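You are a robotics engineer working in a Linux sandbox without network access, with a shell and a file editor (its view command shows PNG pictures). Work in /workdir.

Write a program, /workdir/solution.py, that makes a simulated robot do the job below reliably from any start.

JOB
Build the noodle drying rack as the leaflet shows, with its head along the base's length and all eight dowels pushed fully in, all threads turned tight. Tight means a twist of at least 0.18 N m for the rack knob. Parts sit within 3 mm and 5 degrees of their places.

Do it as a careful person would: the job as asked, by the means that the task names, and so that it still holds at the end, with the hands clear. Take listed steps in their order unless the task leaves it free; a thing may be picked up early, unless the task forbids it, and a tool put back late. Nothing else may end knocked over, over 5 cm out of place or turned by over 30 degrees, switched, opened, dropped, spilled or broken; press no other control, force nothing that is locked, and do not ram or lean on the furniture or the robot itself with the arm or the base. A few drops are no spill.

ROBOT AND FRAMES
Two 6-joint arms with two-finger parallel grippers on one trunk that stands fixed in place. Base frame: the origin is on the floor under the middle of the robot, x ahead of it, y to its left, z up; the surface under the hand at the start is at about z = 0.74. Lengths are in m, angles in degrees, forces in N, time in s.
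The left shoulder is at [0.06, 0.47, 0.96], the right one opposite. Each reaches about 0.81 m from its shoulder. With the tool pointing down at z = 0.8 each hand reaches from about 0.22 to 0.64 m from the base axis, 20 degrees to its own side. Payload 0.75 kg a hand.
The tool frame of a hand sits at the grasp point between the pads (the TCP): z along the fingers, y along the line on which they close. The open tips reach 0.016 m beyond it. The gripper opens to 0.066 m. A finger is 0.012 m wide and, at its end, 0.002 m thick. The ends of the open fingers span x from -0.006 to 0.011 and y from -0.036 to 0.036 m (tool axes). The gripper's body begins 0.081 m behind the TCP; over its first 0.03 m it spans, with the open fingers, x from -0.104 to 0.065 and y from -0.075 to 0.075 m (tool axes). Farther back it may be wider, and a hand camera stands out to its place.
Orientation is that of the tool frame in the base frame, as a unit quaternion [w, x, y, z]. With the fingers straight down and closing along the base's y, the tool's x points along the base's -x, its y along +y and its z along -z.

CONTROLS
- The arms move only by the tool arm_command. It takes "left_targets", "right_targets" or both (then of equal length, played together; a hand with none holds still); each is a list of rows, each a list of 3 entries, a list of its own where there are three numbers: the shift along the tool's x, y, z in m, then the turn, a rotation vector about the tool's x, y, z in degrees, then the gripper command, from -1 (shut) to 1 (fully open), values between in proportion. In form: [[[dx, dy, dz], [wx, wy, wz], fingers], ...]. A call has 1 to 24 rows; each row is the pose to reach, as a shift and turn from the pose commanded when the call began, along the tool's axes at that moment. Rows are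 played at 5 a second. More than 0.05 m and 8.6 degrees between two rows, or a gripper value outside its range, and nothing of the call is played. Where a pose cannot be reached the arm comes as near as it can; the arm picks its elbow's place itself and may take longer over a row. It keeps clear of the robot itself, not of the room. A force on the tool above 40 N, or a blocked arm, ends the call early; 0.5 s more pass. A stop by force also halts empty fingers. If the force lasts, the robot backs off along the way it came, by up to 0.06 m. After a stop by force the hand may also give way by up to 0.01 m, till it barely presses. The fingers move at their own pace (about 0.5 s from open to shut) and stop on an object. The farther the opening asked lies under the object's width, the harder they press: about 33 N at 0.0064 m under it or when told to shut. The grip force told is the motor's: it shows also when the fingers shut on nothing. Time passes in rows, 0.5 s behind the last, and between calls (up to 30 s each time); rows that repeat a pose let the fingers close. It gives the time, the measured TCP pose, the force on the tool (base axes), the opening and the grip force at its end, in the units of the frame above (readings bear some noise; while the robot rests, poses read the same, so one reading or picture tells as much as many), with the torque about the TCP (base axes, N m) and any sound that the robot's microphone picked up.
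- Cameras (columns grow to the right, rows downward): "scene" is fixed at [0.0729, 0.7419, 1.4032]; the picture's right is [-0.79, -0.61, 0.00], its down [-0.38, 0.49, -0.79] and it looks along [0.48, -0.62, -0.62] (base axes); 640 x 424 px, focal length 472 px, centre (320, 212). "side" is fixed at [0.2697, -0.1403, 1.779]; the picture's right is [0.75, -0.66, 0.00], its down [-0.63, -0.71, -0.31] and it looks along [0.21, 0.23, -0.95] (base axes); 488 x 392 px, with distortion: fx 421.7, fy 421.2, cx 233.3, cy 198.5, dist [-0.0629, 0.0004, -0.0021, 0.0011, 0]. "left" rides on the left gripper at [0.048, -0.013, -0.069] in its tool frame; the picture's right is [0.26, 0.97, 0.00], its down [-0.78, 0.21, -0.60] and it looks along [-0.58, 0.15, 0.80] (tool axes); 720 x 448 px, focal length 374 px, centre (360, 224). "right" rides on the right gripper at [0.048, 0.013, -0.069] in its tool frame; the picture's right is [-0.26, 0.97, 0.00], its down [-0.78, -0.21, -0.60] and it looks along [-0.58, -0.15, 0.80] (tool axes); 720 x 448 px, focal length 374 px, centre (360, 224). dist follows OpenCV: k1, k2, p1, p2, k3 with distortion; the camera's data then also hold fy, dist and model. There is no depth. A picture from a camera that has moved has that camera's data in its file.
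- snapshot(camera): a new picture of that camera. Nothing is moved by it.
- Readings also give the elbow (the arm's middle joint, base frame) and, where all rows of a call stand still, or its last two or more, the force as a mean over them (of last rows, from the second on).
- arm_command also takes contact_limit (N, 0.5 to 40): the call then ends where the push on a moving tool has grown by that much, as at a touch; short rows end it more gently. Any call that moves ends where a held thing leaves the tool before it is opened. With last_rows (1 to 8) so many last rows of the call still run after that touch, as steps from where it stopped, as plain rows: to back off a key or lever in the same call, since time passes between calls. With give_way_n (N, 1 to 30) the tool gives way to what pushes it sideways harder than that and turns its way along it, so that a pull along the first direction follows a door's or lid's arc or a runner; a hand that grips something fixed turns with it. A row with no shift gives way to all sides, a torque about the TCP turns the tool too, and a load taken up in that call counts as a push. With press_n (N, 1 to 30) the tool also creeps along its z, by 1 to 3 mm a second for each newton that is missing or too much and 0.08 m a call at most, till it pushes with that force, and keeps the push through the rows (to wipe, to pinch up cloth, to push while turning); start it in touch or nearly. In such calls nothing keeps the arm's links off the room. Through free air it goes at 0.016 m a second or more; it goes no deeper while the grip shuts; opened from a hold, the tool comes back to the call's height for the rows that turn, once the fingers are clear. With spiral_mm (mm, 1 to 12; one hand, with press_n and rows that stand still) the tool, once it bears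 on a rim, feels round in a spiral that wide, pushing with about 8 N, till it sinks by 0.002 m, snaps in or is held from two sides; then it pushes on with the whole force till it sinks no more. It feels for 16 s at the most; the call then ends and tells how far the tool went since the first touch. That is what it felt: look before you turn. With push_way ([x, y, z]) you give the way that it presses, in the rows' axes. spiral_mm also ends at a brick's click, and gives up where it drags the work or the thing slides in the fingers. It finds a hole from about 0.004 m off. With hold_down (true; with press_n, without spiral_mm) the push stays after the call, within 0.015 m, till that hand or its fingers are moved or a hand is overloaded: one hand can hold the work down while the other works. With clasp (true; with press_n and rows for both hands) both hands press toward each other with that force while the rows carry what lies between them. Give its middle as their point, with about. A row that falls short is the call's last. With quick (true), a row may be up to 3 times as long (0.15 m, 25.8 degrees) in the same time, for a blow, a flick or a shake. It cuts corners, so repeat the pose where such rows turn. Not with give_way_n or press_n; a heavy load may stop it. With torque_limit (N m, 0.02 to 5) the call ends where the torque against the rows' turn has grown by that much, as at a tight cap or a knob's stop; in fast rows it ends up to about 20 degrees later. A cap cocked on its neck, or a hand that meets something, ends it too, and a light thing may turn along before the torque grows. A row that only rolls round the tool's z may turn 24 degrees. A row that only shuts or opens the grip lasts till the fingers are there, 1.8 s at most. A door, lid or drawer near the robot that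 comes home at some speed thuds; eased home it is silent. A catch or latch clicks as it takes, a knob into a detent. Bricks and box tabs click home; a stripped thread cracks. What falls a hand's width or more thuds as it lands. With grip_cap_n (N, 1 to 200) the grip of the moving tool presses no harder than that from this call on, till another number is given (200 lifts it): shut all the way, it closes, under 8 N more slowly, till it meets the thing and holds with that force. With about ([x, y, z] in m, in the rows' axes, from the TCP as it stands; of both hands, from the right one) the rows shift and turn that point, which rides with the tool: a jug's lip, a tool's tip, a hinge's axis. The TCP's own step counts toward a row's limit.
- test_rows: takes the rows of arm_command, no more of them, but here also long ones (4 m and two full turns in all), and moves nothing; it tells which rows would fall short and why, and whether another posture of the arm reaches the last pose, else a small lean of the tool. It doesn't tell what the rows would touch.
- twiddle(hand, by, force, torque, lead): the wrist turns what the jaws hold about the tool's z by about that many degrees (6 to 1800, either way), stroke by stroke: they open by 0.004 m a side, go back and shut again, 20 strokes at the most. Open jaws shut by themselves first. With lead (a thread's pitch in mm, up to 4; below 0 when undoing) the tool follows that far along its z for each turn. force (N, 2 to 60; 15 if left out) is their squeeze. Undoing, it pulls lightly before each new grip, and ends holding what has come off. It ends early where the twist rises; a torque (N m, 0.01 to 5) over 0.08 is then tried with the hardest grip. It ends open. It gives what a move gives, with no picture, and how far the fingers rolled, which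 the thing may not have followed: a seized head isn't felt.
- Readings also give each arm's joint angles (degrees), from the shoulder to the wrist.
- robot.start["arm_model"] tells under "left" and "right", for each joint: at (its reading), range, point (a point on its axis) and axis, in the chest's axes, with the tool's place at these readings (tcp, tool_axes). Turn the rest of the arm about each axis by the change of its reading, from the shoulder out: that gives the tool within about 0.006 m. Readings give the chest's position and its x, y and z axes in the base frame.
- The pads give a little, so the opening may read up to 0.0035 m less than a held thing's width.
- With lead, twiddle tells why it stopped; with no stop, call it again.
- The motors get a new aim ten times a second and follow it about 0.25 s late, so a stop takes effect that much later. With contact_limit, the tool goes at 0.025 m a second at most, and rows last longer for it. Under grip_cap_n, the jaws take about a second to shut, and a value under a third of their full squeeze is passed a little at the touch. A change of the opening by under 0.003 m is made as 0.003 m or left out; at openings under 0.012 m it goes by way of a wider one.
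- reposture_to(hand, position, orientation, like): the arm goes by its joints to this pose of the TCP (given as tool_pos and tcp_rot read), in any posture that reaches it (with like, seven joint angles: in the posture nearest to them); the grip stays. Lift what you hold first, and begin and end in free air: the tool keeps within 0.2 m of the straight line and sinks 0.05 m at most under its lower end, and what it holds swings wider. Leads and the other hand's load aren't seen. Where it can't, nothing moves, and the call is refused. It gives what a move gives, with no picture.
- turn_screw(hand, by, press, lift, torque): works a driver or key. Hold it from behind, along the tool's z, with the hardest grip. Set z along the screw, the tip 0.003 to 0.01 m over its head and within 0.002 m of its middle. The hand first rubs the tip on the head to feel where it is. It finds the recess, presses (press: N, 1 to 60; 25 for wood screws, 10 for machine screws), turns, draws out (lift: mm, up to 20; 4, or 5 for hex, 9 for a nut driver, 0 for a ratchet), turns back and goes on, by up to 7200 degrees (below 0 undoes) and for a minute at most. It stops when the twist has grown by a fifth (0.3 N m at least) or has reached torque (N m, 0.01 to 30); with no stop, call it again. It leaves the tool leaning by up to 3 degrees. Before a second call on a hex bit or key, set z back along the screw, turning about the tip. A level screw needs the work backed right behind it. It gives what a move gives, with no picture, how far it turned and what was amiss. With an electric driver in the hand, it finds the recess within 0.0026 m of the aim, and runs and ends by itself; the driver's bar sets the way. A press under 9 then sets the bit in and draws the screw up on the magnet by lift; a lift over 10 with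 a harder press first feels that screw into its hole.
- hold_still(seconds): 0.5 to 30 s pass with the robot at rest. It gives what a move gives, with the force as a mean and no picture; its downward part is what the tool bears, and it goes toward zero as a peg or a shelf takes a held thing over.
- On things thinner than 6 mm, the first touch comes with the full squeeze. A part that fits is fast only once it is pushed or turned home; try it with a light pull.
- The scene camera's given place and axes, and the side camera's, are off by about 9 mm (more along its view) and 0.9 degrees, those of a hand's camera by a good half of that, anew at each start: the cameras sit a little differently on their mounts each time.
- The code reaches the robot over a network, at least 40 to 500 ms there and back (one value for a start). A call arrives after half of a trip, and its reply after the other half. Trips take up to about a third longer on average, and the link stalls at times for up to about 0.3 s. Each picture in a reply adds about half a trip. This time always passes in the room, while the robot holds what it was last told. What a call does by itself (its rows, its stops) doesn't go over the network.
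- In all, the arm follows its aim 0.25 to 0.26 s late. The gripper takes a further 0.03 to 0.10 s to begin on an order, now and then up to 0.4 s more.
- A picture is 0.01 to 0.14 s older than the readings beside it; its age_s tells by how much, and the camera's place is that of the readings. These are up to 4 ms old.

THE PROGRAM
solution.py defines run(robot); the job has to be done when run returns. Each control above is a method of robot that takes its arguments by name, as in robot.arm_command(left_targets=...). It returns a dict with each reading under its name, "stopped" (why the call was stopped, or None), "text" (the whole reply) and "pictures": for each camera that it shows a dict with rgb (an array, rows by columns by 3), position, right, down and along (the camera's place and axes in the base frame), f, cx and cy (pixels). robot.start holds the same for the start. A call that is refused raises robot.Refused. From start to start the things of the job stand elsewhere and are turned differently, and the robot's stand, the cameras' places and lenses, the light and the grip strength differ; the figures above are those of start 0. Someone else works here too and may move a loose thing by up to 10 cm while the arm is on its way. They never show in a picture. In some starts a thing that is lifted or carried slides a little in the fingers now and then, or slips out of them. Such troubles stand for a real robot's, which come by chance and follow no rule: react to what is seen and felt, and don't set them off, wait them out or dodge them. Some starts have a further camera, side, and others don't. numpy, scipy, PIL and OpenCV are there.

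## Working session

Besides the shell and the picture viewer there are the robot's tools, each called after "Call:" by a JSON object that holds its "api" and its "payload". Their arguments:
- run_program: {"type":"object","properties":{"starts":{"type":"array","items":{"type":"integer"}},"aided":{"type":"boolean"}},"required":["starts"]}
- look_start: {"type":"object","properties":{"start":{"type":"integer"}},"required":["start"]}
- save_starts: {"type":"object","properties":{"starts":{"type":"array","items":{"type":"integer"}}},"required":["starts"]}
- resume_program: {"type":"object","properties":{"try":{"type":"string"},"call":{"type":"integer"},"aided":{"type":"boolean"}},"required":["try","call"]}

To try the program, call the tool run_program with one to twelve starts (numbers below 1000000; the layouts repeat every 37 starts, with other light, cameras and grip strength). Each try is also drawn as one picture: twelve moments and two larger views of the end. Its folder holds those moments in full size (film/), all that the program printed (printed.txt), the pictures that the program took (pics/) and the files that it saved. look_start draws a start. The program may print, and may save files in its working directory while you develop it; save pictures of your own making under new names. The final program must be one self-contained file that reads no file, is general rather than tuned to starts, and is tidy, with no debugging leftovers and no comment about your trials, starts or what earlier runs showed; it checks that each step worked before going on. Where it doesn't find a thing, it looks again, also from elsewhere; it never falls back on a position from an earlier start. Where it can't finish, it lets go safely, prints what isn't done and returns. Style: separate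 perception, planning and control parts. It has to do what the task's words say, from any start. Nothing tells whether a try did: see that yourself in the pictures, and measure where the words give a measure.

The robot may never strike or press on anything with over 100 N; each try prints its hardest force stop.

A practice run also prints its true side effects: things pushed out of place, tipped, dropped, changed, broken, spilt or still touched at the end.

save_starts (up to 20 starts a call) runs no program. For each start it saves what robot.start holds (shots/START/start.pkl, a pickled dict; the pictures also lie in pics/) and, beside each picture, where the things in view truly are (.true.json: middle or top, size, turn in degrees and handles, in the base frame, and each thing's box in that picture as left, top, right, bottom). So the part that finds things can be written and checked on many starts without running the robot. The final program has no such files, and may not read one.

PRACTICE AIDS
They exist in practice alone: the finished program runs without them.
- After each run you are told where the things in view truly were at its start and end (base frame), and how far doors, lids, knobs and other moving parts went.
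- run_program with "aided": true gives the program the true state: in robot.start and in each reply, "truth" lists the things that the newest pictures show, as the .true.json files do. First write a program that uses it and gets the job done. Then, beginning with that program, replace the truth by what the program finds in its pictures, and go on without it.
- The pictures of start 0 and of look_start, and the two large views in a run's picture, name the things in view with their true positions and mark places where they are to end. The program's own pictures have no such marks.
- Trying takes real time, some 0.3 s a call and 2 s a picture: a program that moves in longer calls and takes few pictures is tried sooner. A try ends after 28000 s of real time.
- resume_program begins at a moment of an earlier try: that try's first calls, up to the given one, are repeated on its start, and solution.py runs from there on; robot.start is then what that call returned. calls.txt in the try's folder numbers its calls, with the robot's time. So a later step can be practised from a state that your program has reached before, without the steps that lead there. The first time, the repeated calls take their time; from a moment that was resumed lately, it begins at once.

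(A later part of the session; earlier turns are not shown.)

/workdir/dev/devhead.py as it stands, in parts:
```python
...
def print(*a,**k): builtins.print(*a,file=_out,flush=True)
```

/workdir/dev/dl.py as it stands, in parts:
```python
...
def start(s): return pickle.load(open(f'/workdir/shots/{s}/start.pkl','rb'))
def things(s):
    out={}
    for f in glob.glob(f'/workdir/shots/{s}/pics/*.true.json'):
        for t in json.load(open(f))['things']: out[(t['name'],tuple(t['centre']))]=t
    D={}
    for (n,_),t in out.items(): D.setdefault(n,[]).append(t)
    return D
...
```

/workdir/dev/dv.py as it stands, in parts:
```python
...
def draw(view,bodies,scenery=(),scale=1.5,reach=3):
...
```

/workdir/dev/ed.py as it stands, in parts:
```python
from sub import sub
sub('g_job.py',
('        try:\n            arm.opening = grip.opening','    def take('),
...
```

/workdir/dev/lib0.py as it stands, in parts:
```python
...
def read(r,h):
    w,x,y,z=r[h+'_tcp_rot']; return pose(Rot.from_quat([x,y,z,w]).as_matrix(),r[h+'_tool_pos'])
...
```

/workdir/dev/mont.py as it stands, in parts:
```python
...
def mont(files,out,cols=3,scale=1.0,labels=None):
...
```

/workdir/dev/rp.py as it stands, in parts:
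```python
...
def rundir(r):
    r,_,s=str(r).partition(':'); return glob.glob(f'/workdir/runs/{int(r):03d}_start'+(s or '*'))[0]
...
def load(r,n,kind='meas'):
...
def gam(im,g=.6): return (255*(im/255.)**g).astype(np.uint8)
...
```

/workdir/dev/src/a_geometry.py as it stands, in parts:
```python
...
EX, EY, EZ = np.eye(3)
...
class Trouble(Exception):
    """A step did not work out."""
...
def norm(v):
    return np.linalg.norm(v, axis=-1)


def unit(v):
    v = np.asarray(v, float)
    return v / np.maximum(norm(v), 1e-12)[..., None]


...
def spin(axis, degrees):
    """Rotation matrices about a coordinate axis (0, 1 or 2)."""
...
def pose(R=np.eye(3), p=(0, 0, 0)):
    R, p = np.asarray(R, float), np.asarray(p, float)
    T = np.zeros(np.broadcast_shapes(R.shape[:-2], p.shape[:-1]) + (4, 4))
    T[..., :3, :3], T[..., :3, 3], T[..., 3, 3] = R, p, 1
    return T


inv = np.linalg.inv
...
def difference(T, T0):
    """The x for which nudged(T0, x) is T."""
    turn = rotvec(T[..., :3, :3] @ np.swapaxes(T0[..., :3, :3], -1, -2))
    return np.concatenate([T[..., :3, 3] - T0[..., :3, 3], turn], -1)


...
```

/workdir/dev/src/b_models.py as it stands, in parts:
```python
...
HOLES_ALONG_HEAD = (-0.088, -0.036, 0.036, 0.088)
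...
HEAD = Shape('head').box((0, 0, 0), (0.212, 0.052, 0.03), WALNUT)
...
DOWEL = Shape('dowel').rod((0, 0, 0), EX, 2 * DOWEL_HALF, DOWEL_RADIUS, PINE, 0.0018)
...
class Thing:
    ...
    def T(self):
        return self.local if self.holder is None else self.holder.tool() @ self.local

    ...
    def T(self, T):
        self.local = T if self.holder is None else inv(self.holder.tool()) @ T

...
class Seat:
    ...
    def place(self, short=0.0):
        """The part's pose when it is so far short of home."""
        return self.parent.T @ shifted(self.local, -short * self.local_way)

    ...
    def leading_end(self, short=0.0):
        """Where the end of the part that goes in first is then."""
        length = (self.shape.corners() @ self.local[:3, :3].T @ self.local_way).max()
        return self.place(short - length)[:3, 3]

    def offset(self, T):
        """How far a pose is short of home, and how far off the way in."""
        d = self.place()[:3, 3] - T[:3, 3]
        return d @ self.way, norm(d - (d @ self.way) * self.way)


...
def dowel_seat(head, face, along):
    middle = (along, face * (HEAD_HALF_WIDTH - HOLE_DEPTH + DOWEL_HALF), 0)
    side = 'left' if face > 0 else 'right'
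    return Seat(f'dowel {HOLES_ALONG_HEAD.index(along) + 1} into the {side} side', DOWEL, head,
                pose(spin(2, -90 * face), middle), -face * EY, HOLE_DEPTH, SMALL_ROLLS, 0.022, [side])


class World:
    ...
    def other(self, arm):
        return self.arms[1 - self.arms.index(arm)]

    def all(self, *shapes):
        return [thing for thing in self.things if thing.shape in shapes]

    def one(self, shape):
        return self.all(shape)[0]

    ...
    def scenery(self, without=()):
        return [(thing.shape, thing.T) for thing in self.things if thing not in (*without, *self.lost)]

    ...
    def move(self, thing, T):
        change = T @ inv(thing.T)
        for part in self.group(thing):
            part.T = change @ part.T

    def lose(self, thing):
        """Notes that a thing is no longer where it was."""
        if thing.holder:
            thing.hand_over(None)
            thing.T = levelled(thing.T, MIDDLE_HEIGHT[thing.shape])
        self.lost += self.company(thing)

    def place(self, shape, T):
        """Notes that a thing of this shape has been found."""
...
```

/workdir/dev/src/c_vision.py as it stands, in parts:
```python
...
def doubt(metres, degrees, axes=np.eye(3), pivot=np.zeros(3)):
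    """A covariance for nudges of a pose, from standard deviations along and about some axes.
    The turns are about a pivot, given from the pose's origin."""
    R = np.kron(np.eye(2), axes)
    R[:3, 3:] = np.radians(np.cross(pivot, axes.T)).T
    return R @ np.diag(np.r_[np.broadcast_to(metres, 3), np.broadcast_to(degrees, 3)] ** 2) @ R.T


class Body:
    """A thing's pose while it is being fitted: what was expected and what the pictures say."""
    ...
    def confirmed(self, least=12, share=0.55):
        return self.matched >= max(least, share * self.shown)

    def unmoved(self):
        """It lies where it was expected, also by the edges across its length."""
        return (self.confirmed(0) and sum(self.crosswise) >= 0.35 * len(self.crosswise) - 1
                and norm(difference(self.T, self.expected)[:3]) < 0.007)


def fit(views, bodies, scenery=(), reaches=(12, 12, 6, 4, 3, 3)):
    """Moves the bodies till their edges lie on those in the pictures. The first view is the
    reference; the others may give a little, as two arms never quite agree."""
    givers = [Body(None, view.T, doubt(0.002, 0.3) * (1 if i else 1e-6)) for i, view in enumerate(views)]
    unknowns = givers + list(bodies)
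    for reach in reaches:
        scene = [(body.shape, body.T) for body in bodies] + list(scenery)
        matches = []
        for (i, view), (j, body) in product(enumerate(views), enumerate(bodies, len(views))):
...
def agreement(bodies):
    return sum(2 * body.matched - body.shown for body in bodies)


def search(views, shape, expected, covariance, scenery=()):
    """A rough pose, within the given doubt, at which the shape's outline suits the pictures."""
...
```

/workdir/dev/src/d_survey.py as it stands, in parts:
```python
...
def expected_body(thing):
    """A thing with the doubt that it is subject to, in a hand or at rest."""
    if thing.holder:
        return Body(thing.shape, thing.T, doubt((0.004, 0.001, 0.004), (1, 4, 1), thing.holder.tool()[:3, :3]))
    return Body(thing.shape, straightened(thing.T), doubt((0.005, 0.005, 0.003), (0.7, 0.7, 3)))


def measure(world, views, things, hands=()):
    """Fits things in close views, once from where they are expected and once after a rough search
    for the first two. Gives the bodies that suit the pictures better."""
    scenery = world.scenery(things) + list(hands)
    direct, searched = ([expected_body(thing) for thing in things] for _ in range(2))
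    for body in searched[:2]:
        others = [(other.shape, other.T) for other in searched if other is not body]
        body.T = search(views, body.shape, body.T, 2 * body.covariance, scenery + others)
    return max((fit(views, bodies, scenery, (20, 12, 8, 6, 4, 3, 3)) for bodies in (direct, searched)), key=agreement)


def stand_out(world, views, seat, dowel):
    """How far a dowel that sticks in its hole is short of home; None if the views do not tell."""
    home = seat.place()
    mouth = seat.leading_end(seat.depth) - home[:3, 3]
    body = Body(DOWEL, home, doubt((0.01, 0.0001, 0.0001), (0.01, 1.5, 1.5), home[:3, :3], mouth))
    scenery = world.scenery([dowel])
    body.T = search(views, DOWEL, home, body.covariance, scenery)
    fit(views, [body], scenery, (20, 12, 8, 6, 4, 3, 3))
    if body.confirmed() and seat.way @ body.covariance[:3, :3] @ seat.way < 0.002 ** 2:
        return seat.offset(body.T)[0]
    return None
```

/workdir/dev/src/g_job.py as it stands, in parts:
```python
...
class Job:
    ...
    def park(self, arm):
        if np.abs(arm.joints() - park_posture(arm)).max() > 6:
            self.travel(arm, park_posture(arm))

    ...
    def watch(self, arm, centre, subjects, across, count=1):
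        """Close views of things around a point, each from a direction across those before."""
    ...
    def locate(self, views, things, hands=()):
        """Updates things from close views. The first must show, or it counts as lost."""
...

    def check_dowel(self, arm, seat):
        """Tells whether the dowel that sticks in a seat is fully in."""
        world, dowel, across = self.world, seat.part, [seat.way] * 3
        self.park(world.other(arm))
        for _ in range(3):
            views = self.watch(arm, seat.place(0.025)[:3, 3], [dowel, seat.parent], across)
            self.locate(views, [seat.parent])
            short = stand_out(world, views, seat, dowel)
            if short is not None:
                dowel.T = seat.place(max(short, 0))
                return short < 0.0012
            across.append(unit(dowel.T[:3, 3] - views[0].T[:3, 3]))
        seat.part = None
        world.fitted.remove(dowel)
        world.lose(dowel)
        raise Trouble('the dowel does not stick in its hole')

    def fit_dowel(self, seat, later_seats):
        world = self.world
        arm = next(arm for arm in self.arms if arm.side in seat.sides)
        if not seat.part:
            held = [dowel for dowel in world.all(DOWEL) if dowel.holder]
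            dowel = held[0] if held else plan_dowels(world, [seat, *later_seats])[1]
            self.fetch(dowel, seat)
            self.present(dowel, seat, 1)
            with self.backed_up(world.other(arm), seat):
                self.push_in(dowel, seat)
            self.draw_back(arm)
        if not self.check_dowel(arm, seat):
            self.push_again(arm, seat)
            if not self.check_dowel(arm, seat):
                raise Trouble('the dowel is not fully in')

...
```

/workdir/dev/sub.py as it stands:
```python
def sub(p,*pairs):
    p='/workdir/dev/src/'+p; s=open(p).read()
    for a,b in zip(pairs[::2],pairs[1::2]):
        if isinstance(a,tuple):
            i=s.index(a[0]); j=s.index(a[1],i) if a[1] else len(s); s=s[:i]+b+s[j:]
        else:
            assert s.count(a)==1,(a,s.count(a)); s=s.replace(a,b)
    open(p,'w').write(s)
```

```bash
cd /workdir/runs; grep -n -B8 -A6 "STOP.*force" 041_start34/out.txt 041_start26/out.txt | cut -d- -f2- | cut -c1-260; echo; sed -n '/== 11/,/== 12/p' 041_start0/out.txt | cut -c1-220
```

```text
22-   [78-91] take head right cost 0.9 gap 0.0515
23-   [78-97] set_aside head [ 0.33 -0.33  0.76]
24-   [99] measure post 61/65x5/7 d=[ 1.3 -2.5 -1.1] 0.2deg base 49/52x26/27 d=[-0.7 -3.1 -1.4] 0.1deg relerr [-0.5 -2.2 -0.3]
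25-   drag end [0.95 0.46 0.2 ] [('rack base', [0.357, -0.061, 0.757], -104.0, 0), ('rack post', [0.356, -0.061, 0.866], -14.0, 1)]
26-   [120] measure base 5/19x0/0 d=[0.4 2.9 1. ] 1.1deg post 0/0x0/0 d=[0. 0. 0.] 0.0deg relerr [-0.4 -2.9 -1. ]
27-the base within reach: the base is not where it was
28-   [124] find_missing: still {'base': 1, 'post': 1}
29-   [129] find_missing: still {'base': 1, 'post': 1}
041_start34/out.txt:30:   [155] STOP a move was stopped: stopped in row 11 (right hand): the force on the tool passed its limit at 40 N (the readings are from after the stop); the commanded pose is now the measured one
31-the base within reach: a move was stopped: stopped in row 11 (right hand): the force on the tool passed its limit at 40 N (the readings are from after the stop); the commanded pose is now the measured one
32-   [160] find_missing: still {}
33-== 4 the head onto the post call 160 t=345.1 real 352
34-   [162] measure head 96/96x20/20 d=[0.4 0.5 2.7] 1.0deg
35-   [165] measure head 98/98x20/20 d=[ 0.4  0.1 -0. ] 0.1deg
36-   [167] measure head 81/81x8/8 d=[ 0.5  0.3 -0.1] 0.2deg
-
25-   [107] measure head 97/97x20/20 d=[-0.   0.   0.1] 0.1deg
26-   [110] measure head 98/98x20/20 d=[-0.2  0.2 -0.2] 0.1deg
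27-   [101-112] take head right cost 5.0 gap 0.0516
28-   [101-118] set_aside head [ 0.38 -0.12  0.76]
29-   [122] measure head 102/102x20/20 d=[ 0.1 -0.   1.3] 0.2deg
30-   [124] measure head 104/104x20/20 d=[ 0.  -0.3 -0.1] 0.1deg
31-   [126] measure head 97/99x20/20 d=[-0.  -0.6 -0.2] 0.1deg
32-   [118-128] take head left cost 3.6 gap 0.0516
041_start26/out.txt:33:   [130] STOP a move was stopped: stopped in row 4 (left hand): the force on the tool passed its limit at 40 N (the readings are from after the stop); the commanded pose is now the measured one
34-the head onto the post: a move was stopped: stopped in row 4 (left hand): the force on the tool passed its limit at 40 N (the readings are from after the stop); the commanded pose is now the measured one
35-   [137] measure post 96/107x21/28 d=[-0.4 -0.5  0.5] 1.1deg head 424/464x234/236 d=[ 0.2 -0.2 -7.9] 1.0deg relerr [0.5 0.1 0.2]
36-   [130-137] present [47.2   2.32]
37-   [140-141] advance want 22 got [21.75  0.41]
38-   [141-142] advance want -3 got [0.75 1.9 ]
39-   [147] measure post 33/33x0/0 d=[ 1.   0.1 -0. ] 1.1deg head 315/336x138/148 d=[-0.5  1.1 -1.3] 0.9deg relerr [-0.  -0.  -0.5]

== 11 dowel 4 into the left side call 440 t=930.0 real 834
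   [442] measure dowel 61/61x11/11 d=[-0.1  0.6  0.3] 0.1deg dowel rest 60/66x21/27 d=[ 0.1 -0.3  0.2] 0.3deg relerr [-0.8 -1.7 -1.4]
   [447] measure dowel 65/65x10/10 d=[-0.2 -0.1 -0.2] 0.2deg
   [450] measure dowel 64/64x9/9 d=[-0.4  0.6 -0.3] 0.1deg
   [440-452] take dowel left cost 0.1 gap 0.0108
   [456] measure head 87/95x39/40 d=[ 0.6 -0.7  0.1] 0.2deg dowel 80/89x16/16 d=[-0.2 -1.3 -0.8] 0.3deg relerr [-1.   1.7  0.6]
   [452-456] present [43.25  2.97]
   [458] measure head 93/109x52/52 d=[-0.   0.3  0.4] 0.2deg
   [469-470] advance want 18 got [18.78  1.67]
   [478] press 18.0 | 3:5.1 3:13.9 3:16.6 3:16.8 6:16.8 9:16.6 12:16.5 12:16.5 | drift [3.6 2.9 3.3]
   [484] measure head 28/28x7/7 d=[-0.3  0.5 -0. ] 0.1deg
   [481-484] check_dowel False 12.2
   [487] measure head 93/110x53/53 d=[0.3 0.  0.6] 0.3deg
   [506] press 12.2 | 3:0.0 6:-0.1 9:-0.0 12:-0.0 15:-0.3 18:-0.2 18:0.1 | drift [1.8 1.1 0.7]
dowel 4 into the left side: the dowel did not go into its hole
   [512] measure head 70/75x26/26 d=[ 0.7 -0.7 -0. ] 1.3deg dowel 76/92x6/16 d=[ 0.4  0.3 -1.5] 3.1deg relerr [-1.  11.6  0.7]
   [508-512] present [43.44  2.88]
   [514] measure head 90/107x49/50 d=[0.  0.9 0.5] 0.2deg
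   [528-529] advance want 18 got [24.47  4.97]
   [533] press 34.1 | 3:0.3 6:0.2 9:0.3 9:0.4 | drift [1.2 0.5 1.3]
dowel 4 into the left side: the dowel did not go into its hole
   [539] measure head 73/83x43/45 d=[ 0.6 -1.1 -0. ] 1.6deg dowel 71/85x7/16 d=[ 0.2 -0.7 -0.5] 0.8deg relerr [-0.2 11.   1.2]
   [535-539] present [38.96 11.02]
   [541] measure head 83/101x44/44 d=[0.2 0.5 0.3] 0.1deg
   [553-554] advance want 18 got [17.2   3.49]
   [558] press 20.5 | 3:0.2 6:0.7 9:1.1 9:1.0 | drift [1.2 1.5 1.8]
dowel 4 into the left side: the dowel did not go into its hole
   [564] measure head 61/64x36/36 d=[ 0.4  0.1 -0. ] 0.2deg dowel 74/88x8/17 d=[ 0.  -2.1 -0.4] 2.9deg relerr [-0.4  8.1  0.3]
   [560-564] present [33.95  4.66]
   [566] measure head 101/112x55/55 d=[-0.2  0.3  0.4] 0.2deg
   [575-576] advance want 18 got [16.84  0.53]
   [585] press 16.6 | 3:5.2 3:9.4 3:9.3 6:9.1 9:9.0 12:9.1 15:9.1 18:9.8 18:9.7 | drift [3.2 2.3 1.4]
   [592] press 6.9 | 3:0.5 6:0.4 9:0.4 12:0.3 15:0.2 18:0.8 18:1.5 | drift [0.7 1.7 0.5]
dowel 4 into the left side: the dowel did not go into its hole
   [598] measure head 61/61x35/35 d=[-0.1  0.3  0. ] 0.1deg dowel 74/86x12/17 d=[ 0.1 -2.8 -0.2] 1.8deg relerr [-0.9  3.3  0.6]
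   [594-598] present [41.26  0.69]
   [600] measure head 101/107x49/49 d=[0.3 0.4 0.5] 0.2deg
   [611-612] advance want 18 got [22.89  4.32]
   [616] press 25.3 | 3:0.1 6:-0.0 9:-0.1 9:-0.2 | drift [1.2 0.4 0.5]
dowel 4 into the left side: the dowel did not go into its hole
   [622] measure head 63/63x37/37 d=[-0.1 -0.2 -0.2] 1.5deg dowel 84/88x17/17 d=[ 0.  -2.4 -0.2] 0.2deg relerr [-0.6  0.9  0.1]
   [618-622] present [45.06  3.76]
   [624] measure head 119/126x66/66 d=[0.3 0.2 0.5] 0.2deg
   [629-630] advance want 18 got [18.32  1.8 ]
   [638] press 18.6 | 3:4.7 3:12.1 3:18.0 3:18.0 6:18.4 9:18.3 12:18.0 12:18.0 | drift [3.7 3.3 2.6]
   [644] measure head 57/64x38/44 d=[-0.6  0.1 -0.1] 0.4deg
   [641-644] check_dowel True 0.0
== 12 dowel 1 into the right side call 644 t=1293.0 real 1211
```

```bash
cd /workdir/dev; export OMP_NUM_THREADS=1; cat > t36.py <<'EOF'
from rp import *
ims=[];L=[]
for a in sys.argv[1:]:
    r,n=a.rsplit(':',1)
    W,V,th,H=load(r,n); B=measure(W,V,th,H); W.move(th[0],B[0].T); head=W.one(HEAD)
    d=[t for t in W.things if t.shape is DOWEL and t in W.fitted]
    st0,LOG=pickle.load(open(rundir(r)+'/log.pkl','rb')); tr=LOG[int(n)-1][2]['truth']
    h=[x for x in tr if x['name']=='rack head'][0]; ax=spin(2,h['yaw'])@EX
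    print('truth',[(round(1000*((np.array(x['centre'])-h['centre'])@ax),1),round(1000*((np.array(x['centre'])-h['centre'])@np.cross(EZ,ax)),1)) for x in tr if x['name']=='dowel' and x['centre'][2]>.9])
    for dw in d:
        loc=(inv(head.T)@dw.T)[:3,3]; seat=dowel_seat(head,int(np.sign(loc[1])),min(HOLES_ALONG_HEAD,key=lambda a:abs(a-loc[0])))
        import builtins
        f0=fit; keep=[]
        def fit(*a,**k):
            keep.append(a[1][0]); print('   search',seat.offset(a[1][0].T)[0].round(4),end=''); return f0(*a,**k)
        stand_out.__globals__['fit']=fit
        s=stand_out(W,V,seat,dw); stand_out.__globals__['fit']=fit=f0; b=keep[0]
        print(' ',seat.name,s,b.matched,b.shown,sum(b.crosswise),len(b.crosswise))
        if s and s>.002 or dw is d[-1]:
            ims.append(gam(draw(V[0],[b],W.scenery([dw]),scale=1),.8)); L.append(a+seat.name)
mont(ims,'/workdir/v/m.jpg',2,1,L)
EOF
grep -B1 "check_dowel False" ../runs/039_start24/out.txt | head; python t36.py 41:0:484
```

```text
   [489] measure head 69/75x32/38 d=[ 0.8  2.  -0.4] 0.3deg
   [486-489] check_dowel False 9.8
--
   [510] measure head 74/81x36/43 d=[-0.1  0.2  0.2] 0.4deg
   [507-510] check_dowel False 9.8
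--
   [512] measure head 145/174x57/83 d=[-0.6 -1.3 -0.5] 0.4deg
   [510-512] check_dowel False 8.9
--
   [514] measure head 143/176x58/85 d=[-0.1  0.6  0.4] 0.1deg
truth [(np.float64(-83.2), np.float64(89.2)), (np.float64(-83.4), np.float64(38.1)), (np.float64(-84.1), np.float64(-86.0)), (np.float64(-83.8), np.float64(-34.9))]
   search -0.0005  dowel 2 into the left side -0.0018676347204753176 19 19 10 10
   search 0.0  dowel 1 into the left side None 0 0 0 0
   search -0.0002  dowel 3 into the left side -0.001053569836189538 77 80 12 12
   search 0.0142  dowel 4 into the left side 0.012168098875161796 73 87 4 12
```

View /workdir/v/m.jpg

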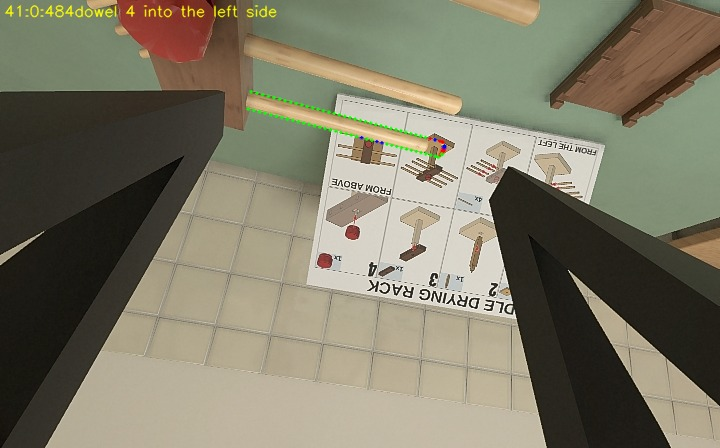

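```bash
cd /workdir/dev; export OMP_NUM_THREADS=1; python t31.py 41:0:512 41:0:539; cat o1.txt | grep -c .; grep FAIL o1.txt
```

```text
41:0:512 [('head', np.int64(70), np.int64(75), np.int64(26), 26), ('dowel', np.int64(75), np.int64(92), np.int64(6), 16)]
41:0:539 [('head', np.int64(74), np.int64(83), np.int64(44), 45), ('dowel', np.int64(70), np.int64(84), np.int64(7), 16)]
6
```

View /workdir/v/m.jpg

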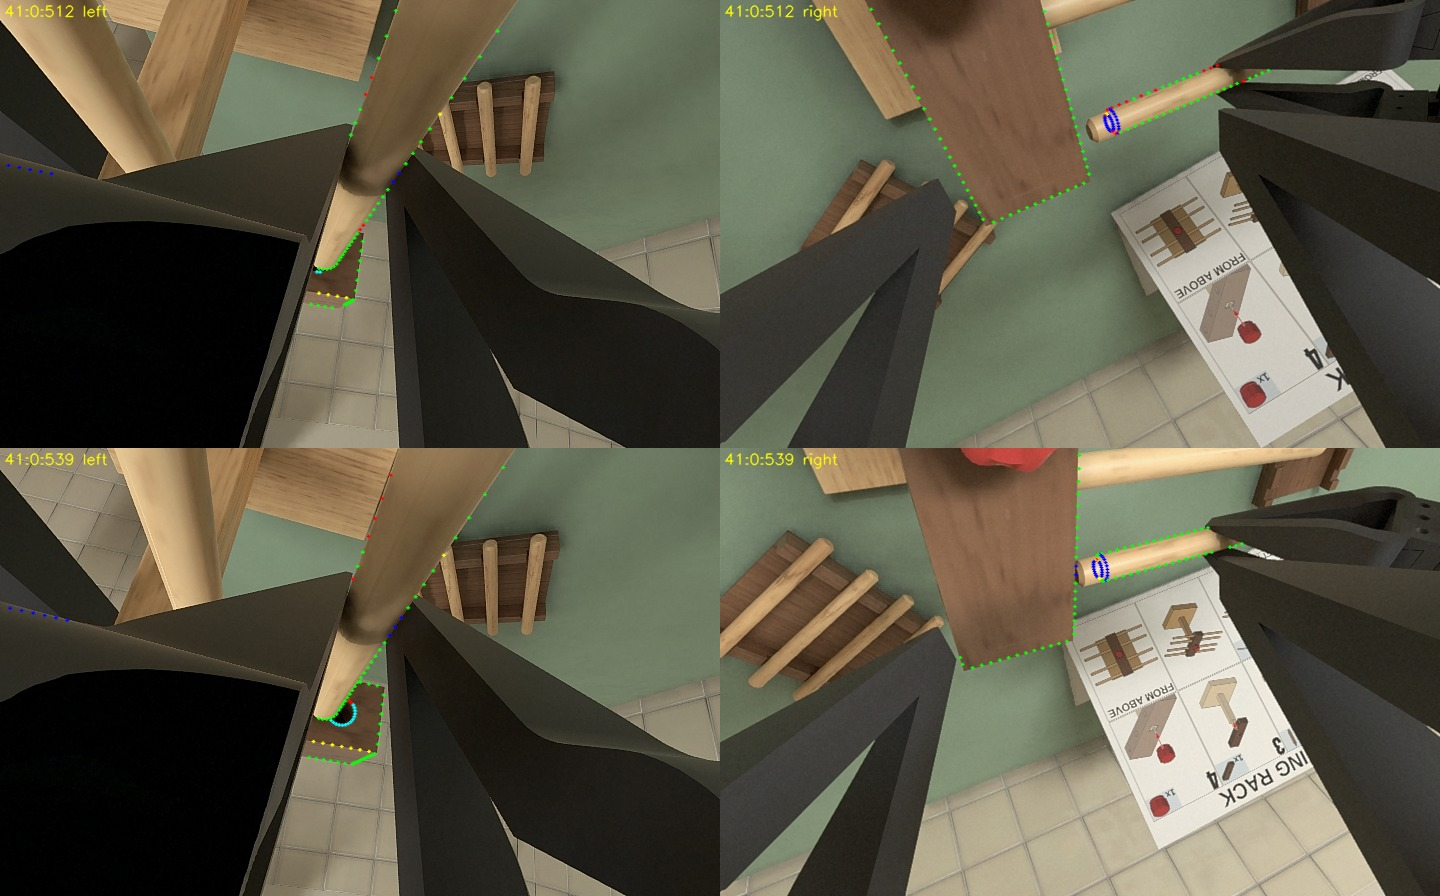

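```bash
cd /workdir/dev; cat > /tmp/ed4.py <<'EOF'
import sys; sys.path.insert(0,'/workdir/dev')
from sub import sub
sub('d_survey.py',('def measure(','def stand_out('),'''def measure(world, views, things, hands=()):
    """Fits things in close views, once from where they are expected and once after a rough search
    for the first two. A held thing whose ends are not found may have slid along its length, which
    is tried too. Gives the bodies that suit the pictures best."""
    scenery = world.scenery(things) + list(hands)
    direct, searched = ([expected_body(thing) for thing in things] for _ in range(2))
    for body in searched[:2]:
        others = [(other.shape, other.T) for other in searched if other is not body]
        body.T = search(views, body.shape, body.T, 2 * body.covariance, scenery + others)
    fits = [fit(views, bodies, scenery) for bodies in (direct, searched)]
    for i, body in enumerate(max(fits, key=agreement)):
        for slid in (-0.016, -0.008, 0.008, 0.016) if things[i].holder and not body.ends_found() else ():
            bodies = [expected_body(thing) for thing in things]
            bodies[i].T = bodies[i].expected = bodies[i].T @ pose(p=slid * EX)
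            fits.append(fit(views, bodies, scenery))
    return max(fits, key=agreement)


''',('def stand_out(',''),'''def stand_out(world, views, seat):
    """How far the dowel that sticks in a seat is short of home; None if the views do not tell."""
    home = seat.place()
    mouth = seat.leading_end(seat.depth) - home[:3, 3]
    covariance = doubt((0.01, 0.0001, 0.0001), (0.01, 1.5, 1.5), home[:3, :3], mouth)
    scenery = world.scenery([seat.part])
    guesses = (home, search(views, DOWEL, home, covariance, scenery))
    body, = max((fit(views, [Body(DOWEL, home, covariance, T)], scenery) for T in guesses), key=agreement)
    if body.confirmed() and body.ends_found() and seat.way @ body.covariance[:3, :3] @ seat.way < 0.002 ** 2:
        return seat.offset(body.T)[0]
    return None

''')
sub('c_vision.py','''    def unmoved(self):
        """It lies where it was expected, also by the edges across its length."""
        return (self.confirmed(0) and sum(self.crosswise) >= 0.35 * len(self.crosswise) - 1
                and norm(difference(self.T, self.expected)[:3]) < 0.007)
''','''    def ends_found(self, share=0.65):
        """Enough of the edges across its length are where they should be."""
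        return sum(self.crosswise) >= share * len(self.crosswise) - 1

    def unmoved(self):
        return self.confirmed(0) and self.ends_found(0.35) and norm(difference(self.T, self.expected)[:3]) < 0.007
''','reaches=(12, 12, 6, 4, 3, 3)):','reaches=(20, 12, 8, 6, 4, 3, 3)):')
sub('g_job.py',('    def check_dowel(','    def fit_dowel('),'''    def check_dowel(self, arm, seat):
        """Tells whether the dowel that sticks in a seat is fully in. It takes two views that
        agree to say that it is not."""
        world, dowel, across, shorts = self.world, seat.part, [seat.way] * 3, []
        self.park(world.other(arm))
        for _ in range(5):
            views = self.watch(arm, seat.place(0.025)[:3, 3], [dowel, seat.parent], across)
            across.append(unit(dowel.T[:3, 3] - views[0].T[:3, 3]))
            self.locate(views, [seat.parent])
            short = stand_out(world, views, seat)
            if short is None:
                continue
            if short < 0.0012 or any(abs(short - earlier) < 0.002 for earlier in shorts):
                dowel.T = seat.place(max(short, 0))
                return short < 0.0012
            shorts.append(short)
        if shorts:
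            raise Trouble("the dowel's end is not seen well")
        seat.part = None
        world.fitted.remove(dowel)
        world.lose(dowel)
        raise Trouble('the dowel does not stick in its hole')

''')
EOF
python /tmp/ed4.py; grep -n "fit(" src/*.py | grep -v def; cat > t37.py <<'EOF'
from rp import *
# held-part measures and stand_out checks against truth
import re
TN={'base':'rack base','post':'rack post','head':'rack head','knob':'rack knob'}
for d in sys.argv[1:]:
    st0,LOG=pickle.load(open(rundir(d)+'/log.pkl','rb')); txt=open(rundir(d)+'/out.txt').read(); out=[]; chk=[]
    for m in re.finditer(r'\[(\d+)\] measure (.*)\n.*\] (present|check_dowel) ?(.*)',txt):
        n=int(m[1]); W,V,th,H=load(d,n)
        if m[3]=='present':
            c=re.findall(r'x(\d+)/(\d+)',m[2])[1]
            if int(c[0])>=.65*int(c[1])-1: continue
            B=measure(W,V,th,H); old=re.search(r'relerr \[(.*)\]',m[2]); d0=np.array(re.findall(r'd=\[(.*?)\]',m[2])[1].split(),float)
            d1=1000*difference(B[1].T,th[1].T)[:3]
            if old: e=np.array(old[1].split(),float); out.append(f'{n} {th[1].name} {e} -> {(e+d1-d0).round(1)}')
        else:
            B=measure(W,V,th,H); W.move(th[0],B[0].T); head=W.one(HEAD); name=re.findall(r'== \d+ dowel (\d) into the (\w+)',txt[:m.start()])[-1]
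            seat=dowel_seat(head,1 if name[1]=='left' else -1,HOLES_ALONG_HEAD[int(name[0])-1]); seat.part=min(W.all(DOWEL),key=lambda t:norm(t.T[:3,3]-seat.place()[:3,3]))
            s=stand_out(W,V,seat); chk.append(f"{m[4].split()[1]}>{'None' if s is None else round(1000*s,1)}")
    print(d,*out,sep='\n   '); print('   ',*chk)
EOF
export OMP_NUM_THREADS=1; time python t37.py 41:0 41:19 41:23 41:24 41:34 41:35 41:36 41:3 39:24
```

```text
src/d_survey.py:69:    return fit(views, bodies, scenery, reaches=(12, 8, 6, 4, 3, 3))
src/d_survey.py:99:        fit([view], [body], scenery, reaches=(12, 6, 4, 3, 3) if metres > 0.002 else (4, 3, 3))
src/d_survey.py:195:    fits = [fit(views, bodies, scenery) for bodies in (direct, searched)]
src/d_survey.py:200:            fits.append(fit(views, bodies, scenery))
src/d_survey.py:211:    body, = max((fit(views, [Body(DOWEL, home, covariance, T)], scenery) for T in guesses), key=agreement)
41:0
   512 dowel [-1.  11.6  0.7] -> [-1.1  1.3  0.5]
   539 dowel [-0.2 11.   1.2] -> [-0.2  3.6  0.9]
   564 dowel [-0.4  8.1  0.3] -> [-0.4  2.2  0.2]
    0.0>-0.8 0.0>-0.2 0.0>-0.6 12.2>-1.1 0.0>-0.1 0.0>-0.4 0.0>-0.0 0.0>-0.2 0.1>0.1
41:19
   69 post [0.5 0.4 0.7] -> [0.5 0.4 0.7]
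    0.1>0.1 0.5>0.5 0.0>0.0 0.4>0.5 0.0>-0.1 0.0>-0.9 0.0>-0.3 0.0>-0.0
41:23
    0.0>-0.1 0.0>-0.4 0.0>-0.2 0.0>-0.5 0.0>-1.5 0.0>-0.4 0.0>-0.2 0.0>-1.2
41:24
    0.0>-0.0 0.2>0.2 0.2>0.2 0.2>0.2 0.0>-1.7 0.0>-0.3 0.0>-1.5 0.1>0.1
41:34
    0.0>-0.8 0.0>-0.8 0.0>-0.1 0.2>0.2 0.0>-2.0 0.0>-0.4 0.0>-0.5 0.0>-0.4
41:35
   418 dowel [-0.3  4.9  0.4] -> [ 0.3 -9.1 -0.5]
    0.0>0.0 0.0>-0.2 0.0>-0.7 0.0>-0.1 0.0>-1.0 0.0>-0.8 0.0>-1.0 0.1>0.1
41:36
    0.0>-1.0 0.0>-1.3 0.0>-0.3 2.7>2.7 0.3>0.3 0.0>-0.3 0.0>None 0.0>-0.2 0.0>0.0
41:3
    0.0>0.0 0.2>None 0.2>None 0.0>-0.0 0.0>-1.5 0.0>-0.1 0.0>-0.0 0.0>-0.4
39:24
   72 post [-0.4 -0.2 -0.1] -> [-0.1 -1.4  2.6]
    0.0>-0.7 0.0>None 0.1>0.1 0.0>0.0 9.8>9.8 9.8>9.8 8.9>9.0 8.9>8.9 8.8>8.8 8.9>8.9 9.0>8.9
real	0m53.107s
user	0m49.779s
sys	0m1.536s
```

```bash
cd /workdir/dev; export OMP_NUM_THREADS=1; python t31.py 41:35:418; grep -B1 check_dowel ../runs/041_start3/out.txt | head -9;  sed -n '/== 9/,/== 12/p' ../runs/041_start36/out.txt | grep -B3 -A8 "check_dowel False" | cut -c1-200; grep -A8 "\[418\]" ../runs/041_start35/out.txt | cut -c1-200
```

```text
41:35:418 [('head', np.int64(114), np.int64(136), np.int64(21), 38), ('dowel', np.int64(63), np.int64(67), np.int64(3), 3)]
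   [356] measure head 171/182x104/110 d=[-0.4 -0.1  0.2] 1.1deg
   [353-356] check_dowel True 0.0
--
   [392] measure head 111/125x55/67 d=[1.  0.1 0.4] 0.2deg
   [389-392] check_dowel True 0.2
--
   [435] measure head 78/80x47/48 d=[-0.3  0.  -0.1] 0.1deg
   [432-435] check_dowel True 0.2
--
   [445-446] advance want 18 got [21.26  2.5 ]
   [455] press 20.9 | 3:0.4 6:10.1 6:10.8 9:11.7 12:12.2 15:12.9 18:14.6 18:15.2 18:20.4 | drift [4.4 1.5 1.3]
   [461] measure head 55/58x31/34 d=[ 0.1 -0.4 -0.3] 1.0deg
   [458-461] check_dowel False 2.7
   [464] measure head 108/133x75/80 d=[-0.2 -0.1  1. ] 0.3deg
   [481] press 2.7 | 3:3.1 3:3.2 6:3.6 9:3.8 12:3.9 12:3.4 | drift [2.6 1.1 0.3]
   [487] measure head 62/65x34/37 d=[-0.  -0.3 -0.2] 0.2deg
   [484-487] check_dowel True 0.3
== 12 dowel 1 into the right side call 487 t=1039.6 real 891
   [418] measure head 114/137x21/38 d=[-0.1 -0.2 -0.2] 0.2deg dowel 61/77x5/16 d=[-0.8 -0.4 -2.1] 0.7deg relerr [-0.3  4.9  0.4]
   [414-418] present [45.14  2.46]
   [420] measure head 141/173x101/105 d=[-0.2 -0.1  0.8] 0.1deg
   [427-428] advance want 18 got [18.83  1.15]
   [437] press 19.8 | 3:3.3 3:6.9 3:11.9 3:15.4 3:16.6 6:16.6 9:16.6 12:16.9 12:16.0 | drift [3.1 2.4 2.1]
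   [443] measure head 96/106x52/62 d=[0.1 0.3 0.4] 0.3deg
   [440-443] check_dowel True 0.0
== 11 dowel 4 into the left side call 443 t=1008.5 real 833
   [445] measure dowel 62/62x10/10 d=[-1.5  1.2  0.6] 0.1deg dowel rest 68/77x33/42 d=[-0.2  0.6  0.3] 0.2deg relerr [ 0.5 -4.9 -3.2]
```

View /workdir/v/m.jpg

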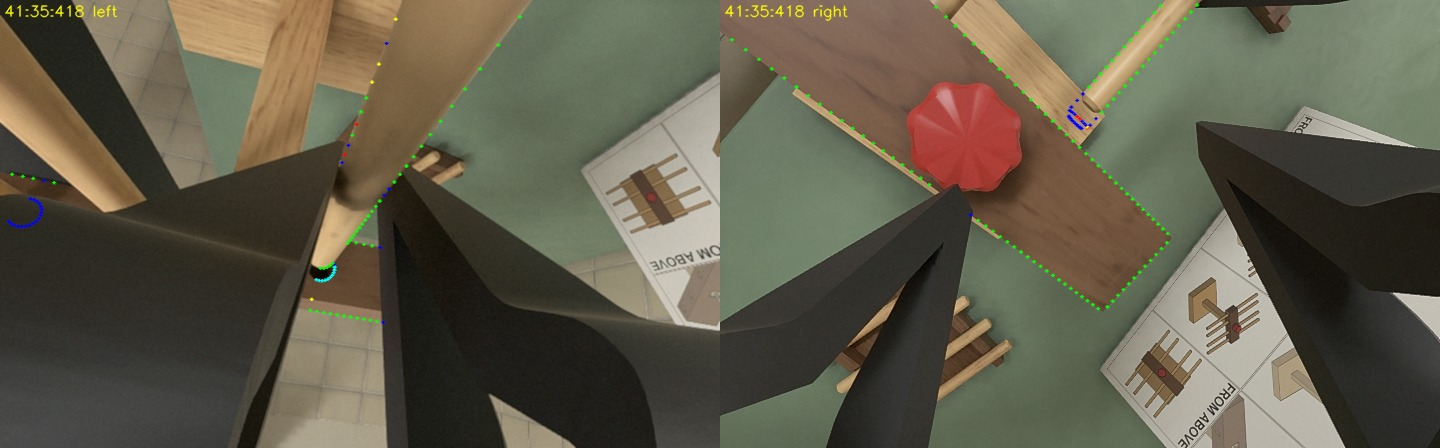

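```bash
cd /workdir/dev; cat > /tmp/ed5.py <<'EOF'
import sys; sys.path.insert(0,'/workdir/dev')
from sub import sub
sub('d_survey.py',('    fits = [fit(views, bodies, scenery) for bodies in (direct, searched)]','def stand_out('),'''    fits = [max((fit(views, bodies, scenery) for bodies in (direct, searched)), key=agreement)]
    for i, body in enumerate(fits[0]):
        for slid in (-0.016, -0.008, 0.008, 0.016) if things[i].holder and not body.ends_found() else ():
            bodies = [expected_body(thing) for thing in things]
            bodies[i].T = bodies[i].expected = bodies[i].T @ pose(p=slid * EX)
            if sum(fit(views, bodies, scenery)[i].crosswise) > 1.3 * sum(body.crosswise) + 2:
                fits.append(bodies)
    return max(fits, key=agreement)


''')
EOF
python /tmp/ed5.py; export OMP_NUM_THREADS=1; python t37.py 41:0 41:35 39:24 | cut -c1-150; cat > t38.py <<'EOF'
from rp import *
ims=[];L=[]
for a in sys.argv[1:]:
    r,n=a.rsplit(':',1); import re; txt=open(rundir(r)+'/out.txt').read()
    W,V,th,H=load(r,n); B=measure(W,V,th,H); W.move(th[0],B[0].T); head=W.one(HEAD); name=re.findall(r'== \d+ dowel (\d) into the (\w+)',txt[:txt.index(f'[{n}] measure')])[-1]
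    seat=dowel_seat(head,1 if name[1]=='left' else -1,HOLES_ALONG_HEAD[int(name[0])-1]); seat.part=min(W.all(DOWEL),key=lambda t:norm(t.T[:3,3]-seat.place()[:3,3]))
    G=stand_out.__globals__; f0=G['fit']; keep=[]
    G['fit']=lambda *a,**k:(keep.append(a[1][0]),f0(*a,**k))[1]
    s=stand_out(W,V,seat); G['fit']=f0
    print(a,s,[(int(b.matched),int(b.shown),int(sum(b.crosswise)),len(b.crosswise),seat.offset(b.T)[0].round(4)) for b in keep])
    ims.append(gam(draw(V[0],[max(keep,key=lambda b:agreement([b]))],W.scenery([seat.part]),scale=1),.8)); L.append(a+seat.name)
mont(ims,'/workdir/v/m.jpg',2,1,L)
EOF
n36=$(grep -B1 check_dowel ../runs/041_start36/out.txt | grep measure | sed -n 7p | grep -o '\[[0-9]*\]' | head -1 | tr -d '[]'); n24=$(grep -B1 check_dowel ../runs/039_start24/out.txt | grep measure | sed -n 2p | grep -o '\[[0-9]*\]' | head -1| tr -d '[]'); python t38.py 41:3:392 41:3:435 41:36:$n36 39:24:$n24
```

```text
41:0
   512 dowel [-1.  11.6  0.7] -> [-1.1  1.3  0.5]
   539 dowel [-0.2 11.   1.2] -> [-0.2 10.9  1.1]
   564 dowel [-0.4  8.1  0.3] -> [-0.4  8.1  0.3]
    0.0>-0.8 0.0>-0.2 0.0>-0.6 12.2>-1.1 0.0>-0.1 0.0>-0.4 0.0>-0.0 0.0>-0.2 0.1>0.1
41:35
   418 dowel [-0.3  4.9  0.4] -> [-0.3  4.9  0.4]
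    0.0>0.0 0.0>-0.2 0.0>-0.7 0.0>-0.1 0.0>-1.0 0.0>-0.8 0.0>-1.0 0.1>0.1
39:24
   72 post [-0.4 -0.2 -0.1] -> [-0.4 -0.2 -0.1]
    0.0>-0.7 0.0>None 0.1>0.1 0.0>0.0 9.8>9.8 9.8>9.8 8.9>9.0 8.9>8.9 8.8>8.8 8.9>8.9 9.0>8.9
41:3:392 None [(62, 79, 2, 11, np.float64(0.0002)), (62, 79, 2, 11, np.float64(0.0002))]
41:3:435 None [(48, 56, 3, 11, np.float64(-0.0018)), (48, 56, 3, 11, np.float64(-0.0018))]
41:36:567 None [(49, 81, 4, 13, np.float64(-0.0006)), (48, 81, 3, 13, np.float64(-0.0006))]
39:24:355 None [(48, 79, 6, 11, np.float64(0.0)), (48, 79, 6, 11, np.float64(0.0))]
```

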